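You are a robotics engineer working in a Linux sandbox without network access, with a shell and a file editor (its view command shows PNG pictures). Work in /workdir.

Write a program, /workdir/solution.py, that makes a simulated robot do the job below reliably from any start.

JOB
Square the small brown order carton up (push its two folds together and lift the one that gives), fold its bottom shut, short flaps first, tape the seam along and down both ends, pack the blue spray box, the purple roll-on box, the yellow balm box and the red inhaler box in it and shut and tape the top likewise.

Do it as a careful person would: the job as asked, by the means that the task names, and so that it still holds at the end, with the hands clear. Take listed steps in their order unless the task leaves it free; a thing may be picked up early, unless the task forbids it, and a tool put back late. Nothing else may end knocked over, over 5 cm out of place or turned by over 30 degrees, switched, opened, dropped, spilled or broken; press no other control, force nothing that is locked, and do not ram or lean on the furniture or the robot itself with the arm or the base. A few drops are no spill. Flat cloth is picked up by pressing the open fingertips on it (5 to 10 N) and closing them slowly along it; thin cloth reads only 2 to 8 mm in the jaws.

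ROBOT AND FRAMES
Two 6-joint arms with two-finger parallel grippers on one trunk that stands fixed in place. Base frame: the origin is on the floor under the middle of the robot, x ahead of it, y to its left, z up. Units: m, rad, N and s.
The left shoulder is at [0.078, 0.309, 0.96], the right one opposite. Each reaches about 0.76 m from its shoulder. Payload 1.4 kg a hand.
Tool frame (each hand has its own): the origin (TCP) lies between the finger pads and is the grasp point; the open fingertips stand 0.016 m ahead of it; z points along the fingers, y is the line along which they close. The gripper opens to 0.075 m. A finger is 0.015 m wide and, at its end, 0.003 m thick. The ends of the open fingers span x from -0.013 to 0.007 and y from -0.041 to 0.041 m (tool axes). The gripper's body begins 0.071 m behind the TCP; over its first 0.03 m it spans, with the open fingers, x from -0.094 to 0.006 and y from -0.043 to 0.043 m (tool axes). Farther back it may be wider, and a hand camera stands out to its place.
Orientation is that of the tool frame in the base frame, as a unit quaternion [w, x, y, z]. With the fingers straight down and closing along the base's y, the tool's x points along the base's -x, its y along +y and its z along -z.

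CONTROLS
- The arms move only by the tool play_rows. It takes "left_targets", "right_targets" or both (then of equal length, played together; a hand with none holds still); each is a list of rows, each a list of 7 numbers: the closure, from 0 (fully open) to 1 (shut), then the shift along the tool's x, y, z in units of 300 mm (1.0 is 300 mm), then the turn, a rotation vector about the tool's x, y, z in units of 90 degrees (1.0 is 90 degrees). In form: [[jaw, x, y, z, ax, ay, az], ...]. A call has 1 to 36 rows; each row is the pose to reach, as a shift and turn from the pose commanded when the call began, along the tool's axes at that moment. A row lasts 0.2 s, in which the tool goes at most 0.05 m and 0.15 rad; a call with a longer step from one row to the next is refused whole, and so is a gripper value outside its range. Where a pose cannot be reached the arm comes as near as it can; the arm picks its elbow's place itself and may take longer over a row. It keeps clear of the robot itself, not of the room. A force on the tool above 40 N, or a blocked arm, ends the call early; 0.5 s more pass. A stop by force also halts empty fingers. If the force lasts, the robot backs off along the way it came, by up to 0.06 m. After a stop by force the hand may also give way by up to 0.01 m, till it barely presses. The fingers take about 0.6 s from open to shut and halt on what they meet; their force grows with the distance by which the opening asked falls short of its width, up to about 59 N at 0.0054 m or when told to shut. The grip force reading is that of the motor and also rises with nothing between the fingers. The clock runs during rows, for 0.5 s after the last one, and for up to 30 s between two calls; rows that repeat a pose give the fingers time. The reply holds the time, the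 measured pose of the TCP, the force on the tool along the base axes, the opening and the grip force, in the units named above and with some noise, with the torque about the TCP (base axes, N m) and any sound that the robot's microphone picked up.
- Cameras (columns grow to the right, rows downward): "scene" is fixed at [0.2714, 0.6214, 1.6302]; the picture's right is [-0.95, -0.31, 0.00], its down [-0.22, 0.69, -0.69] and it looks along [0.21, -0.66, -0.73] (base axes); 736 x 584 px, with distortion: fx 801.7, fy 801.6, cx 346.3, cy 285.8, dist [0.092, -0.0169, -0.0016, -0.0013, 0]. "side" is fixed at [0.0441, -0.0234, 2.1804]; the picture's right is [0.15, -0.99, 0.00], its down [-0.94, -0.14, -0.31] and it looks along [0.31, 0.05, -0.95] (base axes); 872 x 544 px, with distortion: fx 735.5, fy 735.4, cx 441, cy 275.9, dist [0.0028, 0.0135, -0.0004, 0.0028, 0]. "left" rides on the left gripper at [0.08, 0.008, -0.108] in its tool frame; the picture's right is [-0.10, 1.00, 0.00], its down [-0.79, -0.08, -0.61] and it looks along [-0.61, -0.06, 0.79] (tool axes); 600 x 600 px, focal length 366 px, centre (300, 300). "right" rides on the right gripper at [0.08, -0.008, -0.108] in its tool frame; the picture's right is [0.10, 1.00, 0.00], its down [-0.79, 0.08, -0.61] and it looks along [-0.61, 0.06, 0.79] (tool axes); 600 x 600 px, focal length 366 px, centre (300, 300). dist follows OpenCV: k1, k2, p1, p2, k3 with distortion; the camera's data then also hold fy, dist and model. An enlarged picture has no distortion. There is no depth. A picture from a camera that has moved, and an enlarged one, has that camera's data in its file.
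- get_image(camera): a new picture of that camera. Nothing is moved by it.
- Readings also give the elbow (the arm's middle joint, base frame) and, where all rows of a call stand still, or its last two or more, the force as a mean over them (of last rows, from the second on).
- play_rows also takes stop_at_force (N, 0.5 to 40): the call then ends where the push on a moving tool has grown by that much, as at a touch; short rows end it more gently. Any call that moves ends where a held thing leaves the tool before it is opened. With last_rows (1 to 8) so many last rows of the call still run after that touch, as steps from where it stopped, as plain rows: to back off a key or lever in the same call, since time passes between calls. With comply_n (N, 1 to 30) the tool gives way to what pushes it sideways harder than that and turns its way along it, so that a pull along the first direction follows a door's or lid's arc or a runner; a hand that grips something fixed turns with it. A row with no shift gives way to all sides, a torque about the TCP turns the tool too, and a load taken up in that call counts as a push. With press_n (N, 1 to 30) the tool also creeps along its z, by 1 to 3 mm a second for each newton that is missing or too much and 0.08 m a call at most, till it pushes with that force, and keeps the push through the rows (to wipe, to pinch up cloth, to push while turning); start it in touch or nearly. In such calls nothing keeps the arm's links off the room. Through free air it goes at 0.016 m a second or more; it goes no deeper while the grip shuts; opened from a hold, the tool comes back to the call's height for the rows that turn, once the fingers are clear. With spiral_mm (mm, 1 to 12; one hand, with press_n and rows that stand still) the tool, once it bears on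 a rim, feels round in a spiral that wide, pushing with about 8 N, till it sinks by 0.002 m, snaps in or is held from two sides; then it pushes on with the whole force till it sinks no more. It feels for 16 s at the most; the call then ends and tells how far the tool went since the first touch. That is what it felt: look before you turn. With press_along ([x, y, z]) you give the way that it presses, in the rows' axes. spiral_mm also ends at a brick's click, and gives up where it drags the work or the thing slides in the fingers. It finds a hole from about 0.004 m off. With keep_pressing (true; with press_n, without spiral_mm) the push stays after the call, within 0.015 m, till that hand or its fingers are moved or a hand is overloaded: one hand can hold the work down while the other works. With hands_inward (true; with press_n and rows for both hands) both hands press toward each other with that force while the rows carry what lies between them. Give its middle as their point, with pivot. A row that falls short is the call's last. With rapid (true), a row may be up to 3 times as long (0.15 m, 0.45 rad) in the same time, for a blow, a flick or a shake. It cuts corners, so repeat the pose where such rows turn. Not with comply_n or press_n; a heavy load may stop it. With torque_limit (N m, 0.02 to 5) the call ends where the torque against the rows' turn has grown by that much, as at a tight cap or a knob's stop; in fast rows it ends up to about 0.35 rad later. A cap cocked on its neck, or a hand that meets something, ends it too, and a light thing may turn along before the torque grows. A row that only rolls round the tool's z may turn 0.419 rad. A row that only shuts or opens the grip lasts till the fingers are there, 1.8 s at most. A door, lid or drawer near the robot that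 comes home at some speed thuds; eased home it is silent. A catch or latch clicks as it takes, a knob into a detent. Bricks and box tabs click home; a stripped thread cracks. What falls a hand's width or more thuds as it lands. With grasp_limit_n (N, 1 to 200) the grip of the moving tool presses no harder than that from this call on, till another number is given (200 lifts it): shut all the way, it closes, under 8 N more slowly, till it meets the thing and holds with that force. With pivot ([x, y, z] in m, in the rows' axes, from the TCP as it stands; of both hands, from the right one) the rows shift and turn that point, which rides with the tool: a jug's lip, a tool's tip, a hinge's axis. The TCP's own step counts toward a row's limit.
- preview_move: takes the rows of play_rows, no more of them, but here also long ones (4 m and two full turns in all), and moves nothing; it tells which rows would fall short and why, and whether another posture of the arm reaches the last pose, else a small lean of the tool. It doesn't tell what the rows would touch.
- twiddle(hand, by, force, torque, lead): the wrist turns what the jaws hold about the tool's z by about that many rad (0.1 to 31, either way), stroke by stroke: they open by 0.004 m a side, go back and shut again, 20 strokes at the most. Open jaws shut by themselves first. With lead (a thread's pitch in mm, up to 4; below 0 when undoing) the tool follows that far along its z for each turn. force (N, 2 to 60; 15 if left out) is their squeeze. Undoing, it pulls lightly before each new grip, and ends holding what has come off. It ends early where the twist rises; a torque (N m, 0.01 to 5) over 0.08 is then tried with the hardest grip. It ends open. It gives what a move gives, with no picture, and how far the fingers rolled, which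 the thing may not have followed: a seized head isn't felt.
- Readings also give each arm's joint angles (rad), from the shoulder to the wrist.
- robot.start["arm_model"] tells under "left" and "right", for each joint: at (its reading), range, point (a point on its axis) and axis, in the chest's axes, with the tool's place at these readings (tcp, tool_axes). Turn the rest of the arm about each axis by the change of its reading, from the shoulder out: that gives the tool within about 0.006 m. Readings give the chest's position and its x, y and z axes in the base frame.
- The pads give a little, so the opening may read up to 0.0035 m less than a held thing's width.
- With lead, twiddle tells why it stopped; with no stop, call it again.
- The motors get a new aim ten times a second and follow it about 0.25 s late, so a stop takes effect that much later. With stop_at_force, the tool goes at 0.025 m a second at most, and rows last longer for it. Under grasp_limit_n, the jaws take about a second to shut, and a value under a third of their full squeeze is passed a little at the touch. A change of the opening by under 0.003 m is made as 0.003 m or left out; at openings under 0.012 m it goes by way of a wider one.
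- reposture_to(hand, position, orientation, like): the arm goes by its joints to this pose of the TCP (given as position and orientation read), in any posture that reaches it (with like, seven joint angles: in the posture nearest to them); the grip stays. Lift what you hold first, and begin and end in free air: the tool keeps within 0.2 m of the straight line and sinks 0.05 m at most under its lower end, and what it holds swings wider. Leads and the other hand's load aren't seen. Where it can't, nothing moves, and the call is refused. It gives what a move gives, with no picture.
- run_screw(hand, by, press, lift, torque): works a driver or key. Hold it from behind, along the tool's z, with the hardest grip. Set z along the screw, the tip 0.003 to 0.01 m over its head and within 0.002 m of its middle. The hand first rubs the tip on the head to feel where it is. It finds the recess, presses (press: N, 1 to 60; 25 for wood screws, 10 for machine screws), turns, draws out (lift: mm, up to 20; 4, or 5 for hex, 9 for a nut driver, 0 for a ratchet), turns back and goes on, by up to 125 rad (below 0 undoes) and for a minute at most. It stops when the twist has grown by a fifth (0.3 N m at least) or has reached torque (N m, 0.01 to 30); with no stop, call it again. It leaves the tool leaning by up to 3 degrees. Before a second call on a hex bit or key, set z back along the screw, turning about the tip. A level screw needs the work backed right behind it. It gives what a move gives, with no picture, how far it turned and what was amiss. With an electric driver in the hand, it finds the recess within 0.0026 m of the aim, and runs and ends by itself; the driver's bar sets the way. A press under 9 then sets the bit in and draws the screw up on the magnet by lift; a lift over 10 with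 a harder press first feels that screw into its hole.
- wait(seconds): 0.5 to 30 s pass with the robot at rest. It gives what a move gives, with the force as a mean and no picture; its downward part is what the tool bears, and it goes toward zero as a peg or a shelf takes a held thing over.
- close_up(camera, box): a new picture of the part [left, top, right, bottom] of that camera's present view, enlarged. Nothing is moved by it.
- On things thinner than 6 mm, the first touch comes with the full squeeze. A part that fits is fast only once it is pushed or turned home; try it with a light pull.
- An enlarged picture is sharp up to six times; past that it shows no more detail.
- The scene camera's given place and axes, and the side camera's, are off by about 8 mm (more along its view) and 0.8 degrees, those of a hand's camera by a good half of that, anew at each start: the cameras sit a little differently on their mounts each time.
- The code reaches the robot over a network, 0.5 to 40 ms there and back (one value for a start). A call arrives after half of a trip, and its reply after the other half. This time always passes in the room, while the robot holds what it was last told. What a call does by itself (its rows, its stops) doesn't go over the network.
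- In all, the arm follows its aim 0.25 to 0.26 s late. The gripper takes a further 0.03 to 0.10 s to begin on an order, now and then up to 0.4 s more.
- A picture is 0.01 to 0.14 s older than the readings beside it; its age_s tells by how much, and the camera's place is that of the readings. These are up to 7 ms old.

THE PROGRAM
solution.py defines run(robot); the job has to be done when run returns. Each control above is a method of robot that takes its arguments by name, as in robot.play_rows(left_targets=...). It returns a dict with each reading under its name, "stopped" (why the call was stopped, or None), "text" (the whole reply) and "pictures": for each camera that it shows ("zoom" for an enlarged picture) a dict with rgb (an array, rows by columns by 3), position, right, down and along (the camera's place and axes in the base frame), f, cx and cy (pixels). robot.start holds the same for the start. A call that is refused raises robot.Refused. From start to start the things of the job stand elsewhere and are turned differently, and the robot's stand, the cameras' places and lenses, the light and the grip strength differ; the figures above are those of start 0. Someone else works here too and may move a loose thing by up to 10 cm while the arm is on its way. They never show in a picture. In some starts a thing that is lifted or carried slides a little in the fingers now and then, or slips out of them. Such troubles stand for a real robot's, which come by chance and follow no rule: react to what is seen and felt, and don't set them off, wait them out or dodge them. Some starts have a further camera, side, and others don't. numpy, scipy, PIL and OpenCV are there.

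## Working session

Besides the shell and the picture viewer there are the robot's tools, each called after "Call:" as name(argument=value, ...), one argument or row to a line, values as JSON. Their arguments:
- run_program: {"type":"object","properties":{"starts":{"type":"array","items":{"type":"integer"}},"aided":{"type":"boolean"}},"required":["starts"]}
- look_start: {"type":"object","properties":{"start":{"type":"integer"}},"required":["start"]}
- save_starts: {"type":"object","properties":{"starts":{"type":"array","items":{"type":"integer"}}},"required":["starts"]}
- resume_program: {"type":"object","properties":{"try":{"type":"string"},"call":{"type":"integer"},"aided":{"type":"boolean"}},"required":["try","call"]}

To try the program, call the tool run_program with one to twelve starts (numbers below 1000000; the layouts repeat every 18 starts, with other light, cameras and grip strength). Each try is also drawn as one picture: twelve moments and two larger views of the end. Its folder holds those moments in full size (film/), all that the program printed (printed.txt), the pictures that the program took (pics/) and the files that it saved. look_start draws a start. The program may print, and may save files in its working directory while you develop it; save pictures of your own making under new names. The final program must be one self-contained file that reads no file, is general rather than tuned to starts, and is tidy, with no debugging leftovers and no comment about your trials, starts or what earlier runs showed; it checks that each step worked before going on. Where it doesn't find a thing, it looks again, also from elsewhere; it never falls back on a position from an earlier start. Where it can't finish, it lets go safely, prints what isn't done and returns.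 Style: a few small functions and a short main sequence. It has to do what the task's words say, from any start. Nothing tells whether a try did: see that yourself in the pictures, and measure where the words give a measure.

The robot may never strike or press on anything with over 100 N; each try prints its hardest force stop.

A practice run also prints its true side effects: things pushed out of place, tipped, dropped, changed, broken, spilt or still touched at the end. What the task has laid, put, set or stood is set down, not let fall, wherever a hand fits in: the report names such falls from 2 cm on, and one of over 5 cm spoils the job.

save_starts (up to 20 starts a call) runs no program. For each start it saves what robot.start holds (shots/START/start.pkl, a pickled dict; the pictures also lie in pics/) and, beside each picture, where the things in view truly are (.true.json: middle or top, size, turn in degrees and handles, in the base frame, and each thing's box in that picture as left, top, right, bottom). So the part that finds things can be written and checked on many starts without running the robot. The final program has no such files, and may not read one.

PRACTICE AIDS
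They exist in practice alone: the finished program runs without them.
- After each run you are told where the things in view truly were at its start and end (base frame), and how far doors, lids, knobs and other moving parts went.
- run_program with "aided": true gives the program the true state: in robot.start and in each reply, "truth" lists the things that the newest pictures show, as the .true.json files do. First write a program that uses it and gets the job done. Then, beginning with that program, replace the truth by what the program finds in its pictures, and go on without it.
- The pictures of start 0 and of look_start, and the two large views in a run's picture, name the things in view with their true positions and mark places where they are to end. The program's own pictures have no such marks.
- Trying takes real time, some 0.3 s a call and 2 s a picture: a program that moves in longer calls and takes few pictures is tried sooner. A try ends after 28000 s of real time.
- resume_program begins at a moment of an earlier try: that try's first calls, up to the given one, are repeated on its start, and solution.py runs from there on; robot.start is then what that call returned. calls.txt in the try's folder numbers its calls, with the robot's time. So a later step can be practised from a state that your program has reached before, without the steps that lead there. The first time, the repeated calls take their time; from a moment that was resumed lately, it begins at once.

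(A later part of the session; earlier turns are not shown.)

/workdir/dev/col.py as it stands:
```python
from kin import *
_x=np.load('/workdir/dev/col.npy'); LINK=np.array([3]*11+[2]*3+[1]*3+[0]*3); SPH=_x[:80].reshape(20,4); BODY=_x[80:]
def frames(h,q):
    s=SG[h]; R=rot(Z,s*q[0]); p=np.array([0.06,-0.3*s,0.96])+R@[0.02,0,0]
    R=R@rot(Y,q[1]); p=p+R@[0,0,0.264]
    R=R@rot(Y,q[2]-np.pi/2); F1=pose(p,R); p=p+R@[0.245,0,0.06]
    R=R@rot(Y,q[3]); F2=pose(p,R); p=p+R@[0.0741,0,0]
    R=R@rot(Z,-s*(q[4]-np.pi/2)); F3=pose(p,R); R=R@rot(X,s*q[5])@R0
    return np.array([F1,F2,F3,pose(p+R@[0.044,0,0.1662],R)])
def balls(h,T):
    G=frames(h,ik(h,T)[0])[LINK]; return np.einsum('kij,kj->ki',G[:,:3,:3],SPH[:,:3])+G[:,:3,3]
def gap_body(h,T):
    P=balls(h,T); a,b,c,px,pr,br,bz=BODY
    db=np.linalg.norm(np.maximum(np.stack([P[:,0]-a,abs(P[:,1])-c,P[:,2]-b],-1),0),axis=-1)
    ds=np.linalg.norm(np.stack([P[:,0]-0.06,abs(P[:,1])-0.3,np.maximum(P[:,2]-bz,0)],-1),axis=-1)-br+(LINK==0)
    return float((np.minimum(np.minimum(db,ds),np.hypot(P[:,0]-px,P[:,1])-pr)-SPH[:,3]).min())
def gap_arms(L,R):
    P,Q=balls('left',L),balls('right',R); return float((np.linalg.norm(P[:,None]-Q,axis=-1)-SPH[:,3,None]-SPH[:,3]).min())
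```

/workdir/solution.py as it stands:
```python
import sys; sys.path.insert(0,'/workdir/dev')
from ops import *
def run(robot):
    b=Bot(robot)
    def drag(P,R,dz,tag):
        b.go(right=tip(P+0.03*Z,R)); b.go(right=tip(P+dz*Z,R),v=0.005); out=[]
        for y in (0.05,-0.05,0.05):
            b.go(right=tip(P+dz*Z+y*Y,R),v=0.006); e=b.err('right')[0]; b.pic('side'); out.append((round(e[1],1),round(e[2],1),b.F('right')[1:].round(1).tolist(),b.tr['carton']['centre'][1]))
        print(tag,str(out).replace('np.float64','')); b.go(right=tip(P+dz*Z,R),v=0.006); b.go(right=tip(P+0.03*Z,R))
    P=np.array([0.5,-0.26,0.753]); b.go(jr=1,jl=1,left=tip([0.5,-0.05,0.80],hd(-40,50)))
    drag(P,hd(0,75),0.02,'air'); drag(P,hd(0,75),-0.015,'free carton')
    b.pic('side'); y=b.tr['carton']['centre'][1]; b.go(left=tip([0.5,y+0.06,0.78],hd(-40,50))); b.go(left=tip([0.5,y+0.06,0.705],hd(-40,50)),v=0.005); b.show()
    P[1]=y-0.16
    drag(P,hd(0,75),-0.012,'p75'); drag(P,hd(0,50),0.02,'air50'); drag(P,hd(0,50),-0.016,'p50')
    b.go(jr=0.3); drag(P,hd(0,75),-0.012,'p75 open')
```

Call:
run_program(
  starts=[4],
  aided=true,
)

```text
start 4: the program ran to its end; ended at 110 s after 65 calls; force stops 0; side effects: order carton left is still touched; order pack is still touched; picture: runs/040_start4/film.png
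truly, at the start (base frame, m): small brown order carton middle [0.51, -0.115, 0.742], turned -90.0 degrees; blue spray box middle [0.475, 0.265, 0.781], turned 0.0 degrees; small brown order carton inside top [0.463, -0.115, 0.818], turned -90.0 degrees; purple roll-on box middle [0.479, 0.197, 0.781], turned 0.0 degrees; yellow balm box middle [0.541, 0.129, 0.757], turned 0.0 degrees; red inhaler box middle [0.479, 0.061, 0.781], turned 0.0 degrees; small brown order carton left bottom flap middle [0.423, -0.09, 0.748], turned to 0.0 degrees (shut 90.0, open 0.0); small brown order carton front bottom flap middle [0.419, -0.115, 0.742], turned to 0.0 degrees (shut 90.0, open 0.0); small brown order carton back bottom flap middle [0.419, -0.265, 0.751], turned to 0.0 degrees (shut 90.0, open 0.0); small brown order carton left wall middle [0.51, -0.09, 0.748], turned to 2.0 degrees (shut 90.0, open 0.0); small brown order carton back wall middle [0.51, -0.265, 0.751], turned to 178.0 degrees (shut 90.0, open 0.0); small brown order carton left top flap middle [0.597, -0.09, 0.748], turned to 0.0 degrees (shut 90.0, open 0.0); small brown order carton front top flap middle [0.601, -0.115, 0.742], turned to 0.0 degrees (shut 90.0, open 0.0)
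truly, at the end (base frame, m): small brown order carton middle [0.528, -0.126, 0.742], turned -84.0 degrees; blue spray box middle [0.475, 0.265, 0.781], turned 0.0 degrees; small brown order carton inside top [0.481, -0.131, 0.818], turned -84.0 degrees; purple roll-on box middle [0.479, 0.197, 0.781], turned 0.0 degrees; yellow balm box middle [0.541, 0.129, 0.757], turned 0.0 degrees; red inhaler box middle [0.505, 0.061, 0.781], turned 2.0 degrees; small brown order carton left wall middle [0.525, -0.101, 0.748], turned to 2.0 degrees (shut 90.0, open 0.0); small brown order carton back wall middle [0.543, -0.275, 0.751], turned to 178.0 degrees (shut 90.0, open 0.0); small brown order carton back bottom flap middle [0.452, -0.284, 0.751], turned to 0.0 degrees (shut 90.0, open 0.0); small brown order carton left top flap middle [0.612, -0.092, 0.748], turned to 0.0 degrees (shut 90.0, open 0.0); small brown order carton left bottom flap middle [0.438, -0.11, 0.748], turned to 0.0 degrees (shut 90.0, open 0.0); small brown order carton front top flap middle [0.619, -0.117, 0.742], turned to 0.2 degrees (shut 90.0, open 0.0); small brown order carton front bottom flap middle [0.437, -0.135, 0.742], turned to 0.1 degrees (shut 90.0, open 0.0); small brown order carton back top flap middle [0.634, -0.266, 0.751], turned to 0.0 degrees (shut 90.0, open 0.0); carton leaflet middle [0.75, 0.116, 0.873], turned -89.0 degrees; red tape gun middle [0.549, -0.521, 0.769], turned 10.0 degrees
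truly, parts that move: small brown order carton left bottom flap turns from 90 (shut) to 0 (open) degrees: 0 at the start, 0 to 0 on the way, 0 at the end; small brown order carton front bottom flap turns from 90 (shut) to 0 (open) degrees: 0 at the start, 0 to 0.1 on the way, 0.1 at the end; small brown order carton back bottom flap turns from 90 (shut) to 0 (open) degrees: 0 at the start, 0 to 0 on the way, 0 at the end; small brown order carton left wall turns from 90 (shut) to 0 (open) degrees: 2 at the start, 2 to 2 on the way, 2 at the end; small brown order carton back wall turns from 90 (shut) to 0 (open) degrees: 178 at the start, 178 to 178 on the way, 178 at the end; small brown order carton left top flap turns from 90 (shut) to 0 (open) degrees: 0 at the start, 0 to 0 on the way, 0 at the end; small brown order carton front top flap turns from 90 (shut) to 0 (open) degrees: 0 at the start, 0 to 0.2 on the way, 0.2 at the end; small brown order carton back top flap turns from 90 (shut) to 0 (open) degrees: 0 at the start, 0 to 0 on the way, 0 at the end
air [((-0.3), (3.1), [-3.0, 0.0], -0.115), ((0.1), (-5.1), [0.3, -2.1], -0.115), ((0.6), (2.4), [-2.8, 0.8], -0.115)]
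free carton [((-11.0), (12.0), [-4.8, 5.4], -0.09), ((10.9), (10.7), [1.6, 1.2], -0.124), ((-10.4), (11.4), [-5.0, 5.0], -0.08)]
24  l e[ 22 -14 47][-4 -5 0] F[-11  7 15] op0.0 | r e[4 2 1][1 0 0] F[ 1 0 -2] op0.0
p75 [((-17.2), (10.2), [-5.7, 4.9], -0.1), ((19.4), (9.8), [3.3, 2.8], -0.103), ((-15.4), (10.3), [-4.6, 4.0], -0.103)]
air50 [((-0.3), (0.9), [-3.5, 1.2], -0.103), ((0.7), (-2.1), [1.7, -3.4], -0.103), ((0.3), (1.0), [-3.0, 1.5], -0.103)]
p50 [((-12.6), (12.3), [-4.8, 5.1], -0.101), ((1.6), (12.1), [1.8, -1.2], -0.103), ((-13.1), (12.2), [-5.1, 3.8], -0.1)]
p75 open [((-14.7), (10.8), [-5.7, 4.2], -0.101), ((16.9), (12.2), [4.2, 1.8], -0.125), ((-11.3), (10.2), [-4.2, 4.0], -0.123)]
```

```bash
cd /workdir; ls dev runs | head -100
```

```text
dev:
__pycache__
cal1.py
col.npy
col.py
fitcol.py
gun.py
kin.py
lib.py
ops.py
solid.py
t2.py
t3.py
t4.py
t5.py
t6.py
t_lay.py
t_reach1.py
vis.py

runs:
002_start4
003_start4
004_start22
004_start4
005_start3
006_start3
007_start5
008_start7
009_start2
010_start3
011_start3
012_start3
013_start3
014_start3
015_start3
016_start3
017_start3
018_start3
019_start3
020_start3
021_start3
022_start3
023_start3
024_start3
025_start3
026_start3
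027_start3
028_start3
029_start3
030_start3
031_start3
032_start3
033_start3
034_start3
035_start3
036_start3
037_start3
038_start3
039_start3
040_start4
```

```bash
cd /workdir; cat dev/kin.py dev/lib.py dev/ops.py
```

```text
import numpy as np
from scipy.spatial.transform import Rotation as Rot
X,Y,Z=np.eye(3)
def rot(axis,a): return Rot.from_rotvec(np.asarray(axis,float)/np.linalg.norm(axis)*a).as_matrix()
def unit(v): v=np.asarray(v,float); return v/np.linalg.norm(v)
def pose(p,R=np.eye(3)):
    T=np.eye(4);T[:3,:3]=R;T[:3,3]=p;return T
def inv(T): return pose(-T[:3,:3].T@T[:3,3],T[:3,:3].T)
def rv(R): return Rot.from_matrix(R).as_rotvec()
def q2R(q): return Rot.from_quat([q[1],q[2],q[3],q[0]]).as_matrix()
def R2q(R):
    x,y,z,w=Rot.from_matrix(R).as_quat(); return [float(w),float(x),float(y),float(z)]
def aim(z,x=None,y=None):
    z=unit(z)
    if y is None: y=np.cross(z,x)
    y=unit(y-z*(np.asarray(y)@z)); return np.column_stack([np.cross(y,z),y,z])
R0=np.array([[0,0,1],[0,1,0],[-1,0,0]],float)
SG={'left':-1,'right':1}
LO=np.array([-2.58309,-1.53589,0.03491,-1.53589,0.03491,-2.05949]);HI=np.array([3.01942,2.05949,3.05433,1.53589,3.10669,2.05949])
def q6(q7): return np.array([q7[0],q7[1],q7[3],q7[4],q7[5],q7[6]])
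def q7(q): return [float(v) for v in [q[0],q[1],0,q[2],q[3],q[4],q[5]]]
def fk(h,q,pts=False):
    s=SG[h]; R=rot(Z,s*q[0]); p=np.array([0.06,-0.3*s,0.96])+R@[0.02,0,0]; P=[p]
    R=R@rot(Y,q[1]); p=p+R@[0,0,0.264]; P.append(p)
    R=R@rot(Y,q[2]-np.pi/2); p=p+R@[0.245,0,0.06]; P.append(p)
    R=R@rot(Y,q[3]); p=p+R@[0.0741,0,0]; P.append(p)
    R=R@rot(Z,-s*(q[4]-np.pi/2))@rot(X,s*q[5])@R0
    T=pose(p+R@[0.044,0,0.1662],R)
    return (T,P) if pts else T
def ik(h,T):
    """all solutions with margin (rad; reach margin folded in through the elbow)"""
    s=SG[h]; R=T[:3,:3]; w=T[:3,3]-R@[0.044,0,0.1662]-[0.06,-0.3*s,0.96]
    out=[]
    for flip in (0,):
        az=np.arctan2(w[1],w[0])+flip*np.pi
        M=rot(Z,-az)@R@R0.T
        a=np.arcsin(np.clip(M[1,0],-1,1)); pitch=np.arctan2(-M[2,0],M[0,0]); roll=np.arctan2(-M[1,2],M[1,1])
        r=np.hypot(w[0],w[1])*(1-2*flip)-0.02-0.0741*np.cos(pitch); z=w[2]+0.0741*np.sin(pitch)
        l1,l2=0.264,np.hypot(0.245,0.06); d=np.hypot(r,z)
        c=(d*d-l1*l1-l2*l2)/(2*l1*l2); e=np.arccos(np.clip(c,-1,1))
        q2=np.arctan2(r,z)-np.arctan2(l2*np.sin(e),l1+l2*np.cos(e)); q3=e+np.arctan2(0.06,0.245)
        q4=(pitch-q2-q3+np.pi/2+np.pi)%(2*np.pi)-np.pi
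        q=np.array([s*az,q2,q3,q4,np.pi/2-s*a,s*roll])
        m=min((q-LO).min(),(HI-q).min(),(l1+l2-d)*10)
        out.append((q,m))
    return out[0]
def jac(h,q):
    T=fk(h,q); J=np.zeros((6,6))
    for j in range(6):
        d=np.zeros(6); d[j]=1e-5; U=fk(h,q+d); J[:,j]=np.r_[U[:3,3]-T[:3,3],rv(U[:3,:3]@T[:3,:3].T)]/1e-5
    return J
import numpy as np, pickle, cv2, time, os
from kin import *
from vis import *
np.set_printoptions(precision=4,suppress=True,linewidth=200)
H=('left','right')
DEAD=np.array([0.006,0.020,0.017,0.013,0.013,0.013]); BIAS=np.array([0,-0.002,-0.004,0,0,0]); KP=np.array([80,80,80,10,10,10.])
rad=np.radians
def down(yaw=0.0,tilt=0.0):
    return rot(Z,yaw)@rot(Y,-tilt)@np.diag([-1.,1,-1])
def lerp(A,B,t): return pose(A[:3,3]+(B[:3,3]-A[:3,3])*t,A[:3,:3]@Rot.from_rotvec(rv(A[:3,:3].T@B[:3,:3])*t).as_matrix())
def gap(A,B): return np.linalg.norm(B[:3,3]-A[:3,3]),np.linalg.norm(rv(A[:3,:3].T@B[:3,:3]))
def tip(p,R,off=(0,0,0.016)): return pose(np.asarray(p,float)-R@np.asarray(off,float),R)
def shift(T,d): return pose(T[:3,3]+d,T[:3,:3])
def line(A,Bs,v=0.03,w=0.11):
    out=[]
    if isinstance(Bs,np.ndarray): Bs=[Bs]
    for B in Bs:
        d,a=gap(A,B); n=int(max(1,np.ceil(d/v-1e-6),np.ceil(a/w-1e-6)))
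        out+=[lerp(A,B,(k+1)/n) for k in range(n)]; A=B
    return out
class Bot:
    def __init__(s,robot):
        s.robot=robot; s.r=robot.start; s.n=0
        s.cmd={h:s.at(h) for h in H}; s.want=dict(s.cmd); s.lead={h:np.zeros(6) for h in H}; s.sag={h:np.zeros(6) for h in H}; s.load={h:None for h in H}
        s.jaw={h:float(np.clip(1-s.r[h+'_opening']/0.075,0,1)) if s.r[h+'_gripper_force']<3 else 1.0 for h in H}; s.cams=robot.start.get('pictures'); s.states={}; s.tr={}
    def dump(s,name,**kw):
        pickle.dump(dict(cmd=s.cmd,want=s.want,lead=s.lead,sag=s.sag,jaw=s.jaw,cams=s.cams,n=s.n,load=s.load,tr=s.tr,kw=kw),open(f'st_{name}.pkl','wb')); print('== state',name,'call',s.n)
    def restore(s,run,name):
        d=pickle.load(open(f'/workdir/runs/{run}/st_{name}.pkl','rb')); kw=d.pop('kw'); s.__dict__.update(d); return kw
    def at(s,h): return pose(s.r[h+'_position'],q2R(s.r[h+'_orientation']))
    def q(s,h): return q6(s.r[h+'_joint angles'])
    def F(s,h): return np.array(s.r[h+'_contact_force'])
    def call(s,name,**kw):
        r=getattr(s.robot,name)(**kw); s.n+=1
        if 'left_position' in r: s.r=r
        return r
    def send(s,cmds,jaws,**kw):
        n=max(len(p) for p in cmds.values())
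        for i in range(0,n,36):
            a={}
            for h,p in cmds.items():
                p=(list(p)+[p[-1]]*n)[i:min(n,i+36)]; C=inv(s.cmd[h]); j=jaws.get(h,s.jaw[h]); s.jaw[h]=j
                a[h+'_targets']=[[float(j)]+[float(v) for v in list((C@T)[:3,3]/0.3)+list(rv((C@T)[:3,:3])/(np.pi/2))] for T in p]
                s.cmd[h]=p[-1]
            r=s.call('play_rows',**a,**kw)
            if r['stopped']:
                print('STOP',s.n,r['stopped'])
                for h in cmds: s.cmd[h]=s.want[h]=s.at(h); s.lead[h]=np.zeros(6); s.sag[h]=np.zeros(6)
                return r
            extra=[l for l in r['text'].split('\n') if not l.startswith(('t:','left_','right_','chest','stops so far','left joints allow','right joints allow'))]
            if extra: print('   NOTE',s.n,extra)
            if 'out of reach' in r['text'] and getattr(s,'strict',True): raise RuntimeError('fell short')
        return r
    def bend(s,h,q):
        if s.load[h] is None: return 0
        w,c=s.load[h]; T=fk(h,q); f=np.array([0,0,w]); return jac(h,q).T@np.r_[f,np.cross(T[:3,:3]@c,f)]/KP
    def target(s,h,q): return fk(h,np.clip(q+s.lead[h]+BIAS+s.sag[h]+s.bend(h,q),LO+0.005,HI-0.005))
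    def play(s,paths,jaws={},**kw):
        n=max(len(p) for p in paths.values()); cmds={h:[] for h in paths}; last={h:s.cmd[h] for h in paths}; qp={h:ik(h,s.want[h])[0] for h in paths}; worst={h:(1,0) for h in paths}
        for k in range(n):
            new={}
            for h,p in paths.items():
                T=p[min(k,len(p)-1)]; q,m=ik(h,T); s.want[h]=T
                if m<worst[h][0]: worst[h]=(m,q)
                s.lead[h]=np.clip(s.lead[h]+4*(q-qp[h]),-DEAD,DEAD); qp[h]=q; new[h]=s.target(h,q)
            m=int(max(max(np.ceil(gap(last[h],new[h])[0]/0.048),np.ceil(gap(last[h],new[h])[1]/0.145),1) for h in paths))
            for h in paths: cmds[h]+=[lerp(last[h],new[h],(i+1)/m) for i in range(m)]
            last=new
        for h in paths:
            if worst[h][0]<-0.02: raise RuntimeError(f'reach {h} {worst[h]}')
        return s.send(cmds,jaws,**kw)
    def go(s,left=None,right=None,v=0.03,w=0.11,jl=None,jr=None,**kw):
        paths={h:line(s.want[h],B,v,w) for h,B in zip(H,(left,right)) if B is not None}
        jaws={h:j for h,j in zip(H,(jl,jr)) if j is not None}
        for h in jaws:
            if h not in paths: paths[h]=[s.want[h]]
        return s.play(paths,jaws,**kw)
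    def settle(s,hs,n=2):
        for _ in range(n):
            for h in hs:
                e=ik(h,s.want[h])[0]-s.q(h); e[abs(e)<0.0025]=0
                s.lead[h]=np.where(e!=0,np.sign(e)*DEAD,s.lead[h]) if False else s.lead[h]
                rev=(e*s.lead[h]<0)
                s.lead[h]=np.where(rev,np.sign(e)*DEAD*0.8,s.lead[h]); s.sag[h]=s.sag[h]+np.where(rev,0.5,1)*e
            s.play({h:[s.want[h]] for h in hs})
    def learn(s,hs,gain=0.8,cap=0.03):
        for h in hs:
            q=ik(h,s.want[h])[0]; e=q-s.q(h); e[abs(e)<0.002]=0; new=s.sag[h]+gain*e
            d=np.linalg.norm(jac(h,q)[:3]@new); s.sag[h]=new*min(1,cap/max(d,1e-9))
    def track(s,cap=0.04,n=1,**kw):
        hs=[h for h in H if kw.get(h) is not None]; s.go(**kw)
        for i in range(n):
            s.learn(hs,cap=cap)
            if i<n-1: s.play({h:[s.want[h]] for h in hs})
    def relax(s,*hs):
        for h in hs: s.sag[h]=np.zeros(6)
    def jmove(s,left=None,right=None,**kw):
        paths={}
        for h,B in zip(H,(left,right)):
            if B is None: continue
            a=ik(h,s.want[h])[0]; c,m=ik(h,B)
            if m<0: print('  !! jmove reach',h,m,c)
            P=[fk(h,a+(c-a)*t) for t in np.linspace(0,1,21)]; G=np.array([gap(u,v) for u,v in zip(P,P[1:])]).max(0)*20; n=int(max(1,np.ceil(G[0]/0.04),np.ceil(G[1]/0.13)))
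            paths[h]=[fk(h,a+(c-a)*(k+1)/n) for k in range(n)]; s.sag[h]=np.zeros(6)
        return s.play(paths,**kw)
    def err(s,h):
        A=s.at(h);C=s.want[h]; return (A[:3,3]-C[:3,3])*1000,np.degrees(rv(A[:3,:3]@C[:3,:3].T))
    def show(s,tag='',hs=H):
        print(s.n,tag,' | '.join('%s e%s%s F%s op%.1f'%(h[0],s.err(h)[0].round(0),s.err(h)[1].round(0),s.F(h).round(0),s.r[h+'_opening']*1000) for h in hs).replace('. ',' ').replace('.]',']').replace('  ',' '))
    def pic(s,c,name=None):
        r=s.call('get_image',camera=c); s.note(r)
        if name: save(name,r['pictures'][c])
        return r['pictures'][c]
    def note(s,r):
        s.now={t['name'].replace('small brown order ','').replace('carton ',''):t for t in r.get('truth',[])}; s.tr.update(s.now)
    def state(s,tag=''):
        t=s.now; c=t.get('carton',{})
        print('  T',tag,c.get('centre'),c.get('yaw'),c.get('tilt'),' '.join('%s%.0f'%(''.join(w[0] for w in k.split()),v['now']) for k,v in sorted(t.items()) if 'now' in v and abs(v['now'])>2.5 and k not in ('back wall',)))
    def zoom(s,cam,P,half=0.12,name=None):
        pic=s.cams[cam]; P=np.asarray(P)
        u=project(pic,P); h,w=pic['rgb'].shape[:2]; r=half*pic['f']/np.linalg.norm(pic['position']-P)
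        r=min(r,h/2-1); rx=min(r*w/h,w/2-1); cx=np.clip(u[0],rx,w-rx); cy=np.clip(u[1],r,h-r)
        res=s.call('close_up',camera=cam,box=[int(cx-rx),int(cy-r),int(cx+rx),int(cy+r)]); z=res['pictures']['zoom']; s.note(res)
        if name: save(name,z)
        return z
def save(name,pic):
    cv2.imwrite(f'my_{name}.png',pic['rgb'][...,::-1]); pickle.dump(pic,open(f'my_{name}.pkl','wb'))
def wrench(b,h):
    """external joint torques beyond the friction band"""
    e=b.q(h)-ik(h,b.cmd[h])[0]+BIAS
    return KP*e
def touch(b,hs,dirn=-Z,far=0.04,step=0.004,lim=0.007):
    """step along dirn until each hand lags by lim; returns measured poses"""
    done={}; base={h:float((b.want[h][:3,3]-b.at(h)[:3,3])@dirn) for h in hs}
    for k in range(int(far/step)):
        mv={h:shift(b.want[h],dirn*step) for h in hs if h not in done}
        if not mv: break
        b.go(**mv)
        for h in mv:
            lag=float((b.want[h][:3,3]-b.at(h)[:3,3])@dirn)
            if lag>lim+max(0,base[h]): done[h]=b.at(h)
    for h in hs: print('   touch',h,(done[h]@[0,0,0.016,1])[:3] if h in done else None,b.F(h))
    return done
from lib import *
def chuck(c,u,pitch,beta=rad(62),half=0.1035):
    w=np.cross(Z,u); m=w*np.cos(pitch)-Z*np.sin(pitch)
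    return tip(c-half*u,aim(u*np.sin(beta)+m*np.cos(beta),x=-u*np.cos(beta)+m*np.sin(beta)))
def yawv(a): return np.array([np.cos(rad(a)),np.sin(rad(a)),0])
from col import *
def hd(deg,pitch): return down(rad(deg),rad(90-pitch))
class Top:
    """mouth of the standing carton: c centre at short-hinge height, seam heading"""
    def __init__(s,c,head): s.c=np.array(c,float); s.h=head; s.d=yawv(head); s.n=yawv(head-90)
    def P(s,a,n,z): return s.c+a*s.d+n*s.n+z*Z
    def short(s,sg,ang,r,out=0.002):
        a=rad(ang); return s.P(sg*(0.1-r*np.sin(a)+out*np.cos(a)),0,r*np.cos(a)+out*np.sin(a))
    def long(s,sg,ang,r,out=0.002,a0=0):
        a=rad(ang); return s.P(a0,sg*(0.075-r*np.sin(a)+out*np.cos(a)),0.004+r*np.cos(a)+out*np.sin(a))
```

```bash
cd /workdir; cat dev/gun.py dev/t5.py dev/col.py dev/solid.py dev/vis.py; cat runs/036_start3/solution.py; cat runs/035_start3/solution.py
```

```text
from lib import *
ROLLER=np.array([0.1415,-0.0505,0]); 
def gunpose(t): return pose(t['centre'],rot(Z,rad(t['yaw'])))
def gripT(a=-0.06,tilt=20,dz=-0.006): return pose([a,-0.017,dz],down(0,rad(tilt)))
def gun_at(P,n,d,phi):
    """gun pose with roller centre at P; n surface normal, d travel direction; phi contact direction in gun frame"""
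    # gun frame at phi=-90: a=-d, b=n
    c=np.cross(-d,n); R=np.column_stack([-d,n,c])@rot(Z,-rad(phi+90))
    return pose(P-R@ROLLER,R)
from gun import *
from ops import yawv
from col import *
def gun_on(P,d,gam): return gun_at(P,Z,d,gam-90)
def grip(rev,tau,a=-0.06):
    return pose([a,-0.017,-0.006],rot(Y,-rad(tau))@down(np.pi*rev))
def path(c,d,zt,g0=85,g1=45):
    L=0.1035+0.012
    return [(c-L*d+(zt-0.045)*Z,g0),(c-L*d+(zt+0.012)*Z,g0-10),(c+(zt+0.012)*Z,60),(c+L*d+(zt+0.012)*Z,g1),(c+L*d+(zt-0.045)*Z,g1-5),(c+L*d+(zt-0.045)*Z,g1+10)]
if __name__=='__main__':
  for rev,tau in ((0,20),(0,40),(0,55),(1,0),(1,25)):
    print('rev',rev,'tau',tau); G=grip(rev,tau)
    for x in (0.36,0.42,0.48,0.54):
        row=''
        for y in (0.05,-0.05,-0.15,-0.25,-0.35):
            ok=[]
            for h in range(-180,180,10):
                m=min(ik('right',gun_on(P,yawv(h),g)@G)[1] for zt in (0.925,0.85) for P,g in path(np.array([x,y,0]),yawv(h),zt))
                if m>0.02: ok.append(h)
            runs=[]
            for h in ok:
                if runs and runs[-1][1]==h-10: runs[-1][1]=h
                else: runs.append([h,h])
            row+='%-22s'%(' '.join('%d..%d'%tuple(r) for r in runs) or '-')
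        print('  ',x,row)
from kin import *
_x=np.load('/workdir/dev/col.npy'); LINK=np.array([3]*11+[2]*3+[1]*3+[0]*3); SPH=_x[:80].reshape(20,4); BODY=_x[80:]
def frames(h,q):
    s=SG[h]; R=rot(Z,s*q[0]); p=np.array([0.06,-0.3*s,0.96])+R@[0.02,0,0]
    R=R@rot(Y,q[1]); p=p+R@[0,0,0.264]
    R=R@rot(Y,q[2]-np.pi/2); F1=pose(p,R); p=p+R@[0.245,0,0.06]
    R=R@rot(Y,q[3]); F2=pose(p,R); p=p+R@[0.0741,0,0]
    R=R@rot(Z,-s*(q[4]-np.pi/2)); F3=pose(p,R); R=R@rot(X,s*q[5])@R0
    return np.array([F1,F2,F3,pose(p+R@[0.044,0,0.1662],R)])
def balls(h,T):
    G=frames(h,ik(h,T)[0])[LINK]; return np.einsum('kij,kj->ki',G[:,:3,:3],SPH[:,:3])+G[:,:3,3]
def gap_body(h,T):
    P=balls(h,T); a,b,c,px,pr,br,bz=BODY
    db=np.linalg.norm(np.maximum(np.stack([P[:,0]-a,abs(P[:,1])-c,P[:,2]-b],-1),0),axis=-1)
    ds=np.linalg.norm(np.stack([P[:,0]-0.06,abs(P[:,1])-0.3,np.maximum(P[:,2]-bz,0)],-1),axis=-1)-br+(LINK==0)
    return float((np.minimum(np.minimum(db,ds),np.hypot(P[:,0]-px,P[:,1])-pr)-SPH[:,3]).min())
def gap_arms(L,R):
    P,Q=balls('left',L),balls('right',R); return float((np.linalg.norm(P[:,None]-Q,axis=-1)-SPH[:,3,None]-SPH[:,3]).min())
from col import *
from scipy.spatial import ConvexHull
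import itertools
def box(x,y,z): return np.array(list(itertools.product(x,y,z)),float)
def finger(s,op):
    P=np.array([[0.006,0,0.016],[-0.006,0,0.016],[0.006,0.003,0.016],[-0.006,0.003,0.016],[0.006,0,-0.07],[0.006,0.022,-0.055],[0.006,0.022,-0.07],[-0.094,0,-0.05],[-0.094,0.022,-0.055],[-0.094,0,-0.07],[-0.094,0.022,-0.07]]); P[:,1]=s*(P[:,1]+op/2); return P
def cyl(c,ax,r,l):
    ax=np.asarray(ax,float); e1=unit(np.cross(ax,[0.3,0.5,0.7])); e2=np.cross(ax,e1); a=np.arange(8)*np.pi/4
    return np.array([np.asarray(c)+s*l/2*ax+r*(np.cos(t)*e1+np.sin(t)*e2) for s in (-1,1) for t in a])
def prep(P):
    h=ConvexHull(P); pts=[]
    for f in h.simplices:
        n=int(max(2,np.ceil(np.ptp(P[f],axis=0).max()/0.012)))
        pts+=[(i*P[f[0]]+j*P[f[1]]+(n-i-j)*P[f[2]])/n for i in range(n+1) for j in range(n+1-i)]
    pts=np.array(pts); _,k=np.unique((pts/0.008).round(),axis=0,return_index=True)
    return np.r_[P,pts[k]],np.unique(h.equations.round(5),axis=0)
_c={}
def parts(op):
    if op not in _c: _c[op]=[(3,*prep(finger(1,op))),(3,*prep(finger(-1,op))),(3,*prep(box((-0.094,0.006),(-0.045,0.045),(-0.1,-0.071)))),(3,*prep(cyl([-0.044,0,-0.135],Z,0.032,0.08))),(3,*prep(box((-0.02,0.097),(-0.015,0.015),(-0.125,-0.1)))),
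        (2,*prep(cyl([0,0,0],X,0.034,0.08))),(1,*prep(cyl([0.074,0,0.065],Z,0.034,0.07))),(1,*prep(box((-0.03,0.08),(-0.035,0.035),(-0.03,0.06)))),(0,*prep(box((0,0.245),(-0.03,0.03),(0.03,0.09))))]
    return _c[op]
def solid(h,T,op=0.0):
    F=frames(h,ik(h,T)[0]); return [(P@F[l,:3,:3].T+F[l,:3,3],np.c_[E[:,:3]@F[l,:3,:3].T,E[:,3]-E[:,:3]@F[l,:3,:3].T@F[l,:3,3]]) for l,P,E in parts(op)]
def body(P,T=np.eye(4)):
    P,E=prep(P); return [(P@T[:3,:3].T+T[:3,3],np.c_[E[:,:3]@T[:3,:3].T,E[:,3]-E[:,:3]@T[:3,:3].T@T[:3,3]])]
def dist(A,B):
    PA=np.concatenate([a[0] for a in A]); PB=np.concatenate([a[0] for a in B])
    return float(min(min((PA@E[:,:3].T+E[:,3]).max(1).min() for _,E in B),min((PB@E[:,:3].T+E[:,3]).max(1).min() for _,E in A)))
if __name__=='__main__':
    import pickle
    A=pickle.load(open('../runs/032_start3/arms.pkl','rb')); hit=[];free=[]
    for Q,b,t,j in A:
        if b and b[0]>1 and "other arm" in t.split(';')[0]:
            k=b[0]-1; d=[dist(*[solid(h,fk(h,Q[h][i]),0.075*(1-j)) for h in ('left','right')]) for i in (k,k-1)]; hit.append(d[0]); free.append(d[1])
    print(np.percentile(hit,[5,25,50,75,90,97]).round(3),np.percentile(free,[3,10,25,50,75]).round(3))
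import numpy as np, cv2
from kin import *
from scipy.optimize import least_squares
from scipy.ndimage import map_coordinates
def campose(pic): return pose(pic['position'],Rot.from_matrix(np.column_stack([pic['right'],pic['down'],pic['along']])).as_matrix())
def project(pic,P,T=None):
    T=campose(pic) if T is None else T
    c=(np.asarray(P,float)-T[:3,3])@T[:3,:3]; u=c[...,:2]/c[...,2:]
    if 'dist' in pic:
        k1,k2,p1,p2,k3=pic['dist']; x,y=u[...,0],u[...,1]; r=x*x+y*y; g=1+k1*r+k2*r*r+k3*r**3
        u=np.stack([x*g+2*p1*x*y+p2*(r+2*x*x),y*g+p1*(r+2*y*y)+2*p2*x*y],-1)
    return u*[pic['f'],pic.get('fy',pic['f'])]+[pic['cx']-0.5,pic['cy']-0.5]
def rays(pic,uv,T=None):
    T=campose(pic) if T is None else T
    uv=np.asarray(uv,float).reshape(-1,1,2)
    K=np.array([[pic['f'],0,pic['cx']-0.5],[0,pic.get('fy',pic['f']),pic['cy']-0.5],[0,0,1]])
    u=cv2.undistortPoints(uv,K,np.asarray(pic.get('dist',np.zeros(5)),float)).reshape(-1,2)
    return np.c_[u,np.ones(len(u))]@T[:3,:3].T
def onplane(pic,uv,z,T=None):
    T=campose(pic) if T is None else T
    d=rays(pic,uv,T); return T[:3,3]+d*((z-T[2,3])/d[:,2])[:,None]
def nudge(T,x): return pose(T[:3,3]+x[:3],Rot.from_rotvec(x[3:6]).as_matrix()@T[:3,:3])
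def loadpic(base):
    import json
    p={k:(np.array(v) if isinstance(v,list) else v) for k,v in json.load(open(base+'.json')).items()}; p['rgb']=cv2.imread(base+'.png')[...,::-1].copy(); return p
def ortho(pic,O,U,V,ur,vr,res=0.0005,T=None,grid=0.01):
    u=np.arange(ur[0],ur[1],res); v=np.arange(vr[1],vr[0],-res); P=np.asarray(O)+u[None,:,None]*np.asarray(U)+v[:,None,None]*np.asarray(V)
    m=project(pic,P,T).astype(np.float32); im=cv2.remap(pic['rgb'],m[...,0],m[...,1],cv2.INTER_CUBIC)[...,::-1].copy()
    if grid:
        for a in np.arange(np.ceil(ur[0]/grid),ur[1]/grid):
            for c in np.arange(np.ceil(vr[0]/grid),vr[1]/grid):
                cv2.circle(im,(int(round((a*grid-ur[0])/res)),int(round((vr[1]-c*grid)/res))),2 if a%5==0 and c%5==0 else 0,(0,255,255) if a or c else (255,0,0),-1)
    return im
import sys; sys.path.insert(0,'/workdir/dev')
from ops import *
c=np.array([0.414,-0.142,0.8185]); yaw=-104
def K(p,yaw,th=0): return pose(p,rot(Z,rad(yaw))@rot(X,rad(-th)))
def G(depth=0.038,pitch=0,dz=0,g=38):
    z=Y*np.cos(rad(g))+X*np.sin(rad(g)); R=aim(z*np.cos(rad(pitch))-Z*np.sin(rad(pitch)),x=np.cross(Z,z))
    return pose(np.array([0.01,-0.129+0.038,0.0765+dz])+(depth-0.038)*z,R)
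K0=K(c,yaw); goal=np.array([0.41,-0.09,0.869])
pre=[K0@G(0.0,20,0.10),K0@G(-0.035,20,0.07),K0@G(-0.035,18,0.018)]; ins=[K0@G(0.0,14,0.012),K0@G(0.038,12,0.008)]
turn=[K(c+0.035*Z,yaw,12)@G(),K((0.39,-0.11,0.895),-90,30)@G(),K((0.39,-0.09,0.91),-70,60)@G(),K(goal+0.02*Z,-55,90)@G()]
def run(robot):
    b=Bot(robot); b.restore('026_start3','y'); u=yawv(yaw); w=np.cross(Z,u)
    T=b.want['left']; b.go(left=[shift(T,0.03*Z),shift(T,0.05*Z-0.03*w),shift(T,0.1*Z-0.04*w),shift(T,0.22*Z-0.02*w)],right=shift(b.want['right'],0.12*u+0.08*Z),v=0.015)
    b.jmove(left=pre[0],jaws={'left':0.0}); b.go(left=pre[1:]); b.show('pre',['left']); b.pic('left','l')
    b.go(left=ins,v=0.008); b.show('in',['left']); b.pic('side','b'); b.state()
    b.go(jl=1.0); b.show('shut',['left']); b.pic('side'); b.state()
    for T in turn: b.go(left=T,v=0.015); b.show('',['left']); b.pic('side'); b.state()
    b.go(left=K(goal,-55,90)@G(),v=0.005); b.show('down',['left']); b.pic('side','d'); b.state()
    b.go(jl=0.4); T=b.want['left']; b.go(left=shift(T,-0.05*T[:3,2]+0.04*Z),v=0.01); b.pic('scene'); b.state(); print({k:v['centre'] for k,v in b.now.items() if 'wall' in k})
    b.dump('y')
if __name__=='__main__':
    for T in pre+ins+turn: print(T[:3,3].round(3),round(ik('left',T)[1],2),round(gap_body('left',T),3))
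import sys; sys.path.insert(0,'/workdir/dev')
from ops import *
from col import *
c=np.array([0.399,-0.068,0.918])
def S(s,a,r=0.05,pitch=45,out=0.004):
    d=Z*np.cos(rad(a))-s*Y*np.sin(rad(a)); n=s*Y*np.cos(rad(a))+Z*np.sin(rad(a))
    return tip(c+0.1*s*Y+r*d+out*n,down(rad(-90*s),rad(90-pitch)))
def both(L,**k): return dict(left=[S(1,a,**k) for a in L],right=[S(-1,a,**k) for a in L])
def run(robot):
    b=Bot(robot); b.restore('033_start3','y')
    b.go(jl=0.3); T=b.want['left']; b.go(left=[shift(T,0.03*Z),pose(T[:3,3]+0.11*Z,rot(Y,rad(0))@rot(X,rad(-30))@T[:3,:3])],v=0.01)
    b.jmove(right=shift(S(-1,0),0.03*Z-0.08*Y))
    b.go(left=shift(S(1,0),0.06*Z+0.04*Y),jl=1); b.go(**both([0],out=0.03)); b.pic('scene'); b.state(); b.dump('x')
    for a in (20,45,70,90):
        b.go(**both([a]),v=0.008); b.show(a); b.pic('scene'); b.state()
    b.pic('scene','a')
    b.go(**both([70,45,20,10]),v=0.008); b.pic('scene'); b.state()
    b.go(**both([20,45,70,90]),v=0.008)
    for a in (105,120,135,150):
        b.go(**both([a],r=0.035,pitch=50),v=0.008); b.show(a); b.pic('scene'); b.state()
    b.pic('scene','b')
    b.go(**both([130,110,90],r=0.035,pitch=50),v=0.008);b.go(**both([70,45,20]),v=0.008); b.pic('scene','c'); b.state()
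    b.call('wait',seconds=20); b.pic('scene'); b.state()
    b.dump('y')
if __name__=='__main__':
    for a,k in ((0,{}),(90,{}),(120,dict(r=0.035,pitch=50)),(150,dict(r=0.035,pitch=50))): print(ik('left',S(1,a,**k))[1],ik('right',S(-1,a,**k))[1],gap_arms(S(1,a,**k),S(-1,a,**k)))
```

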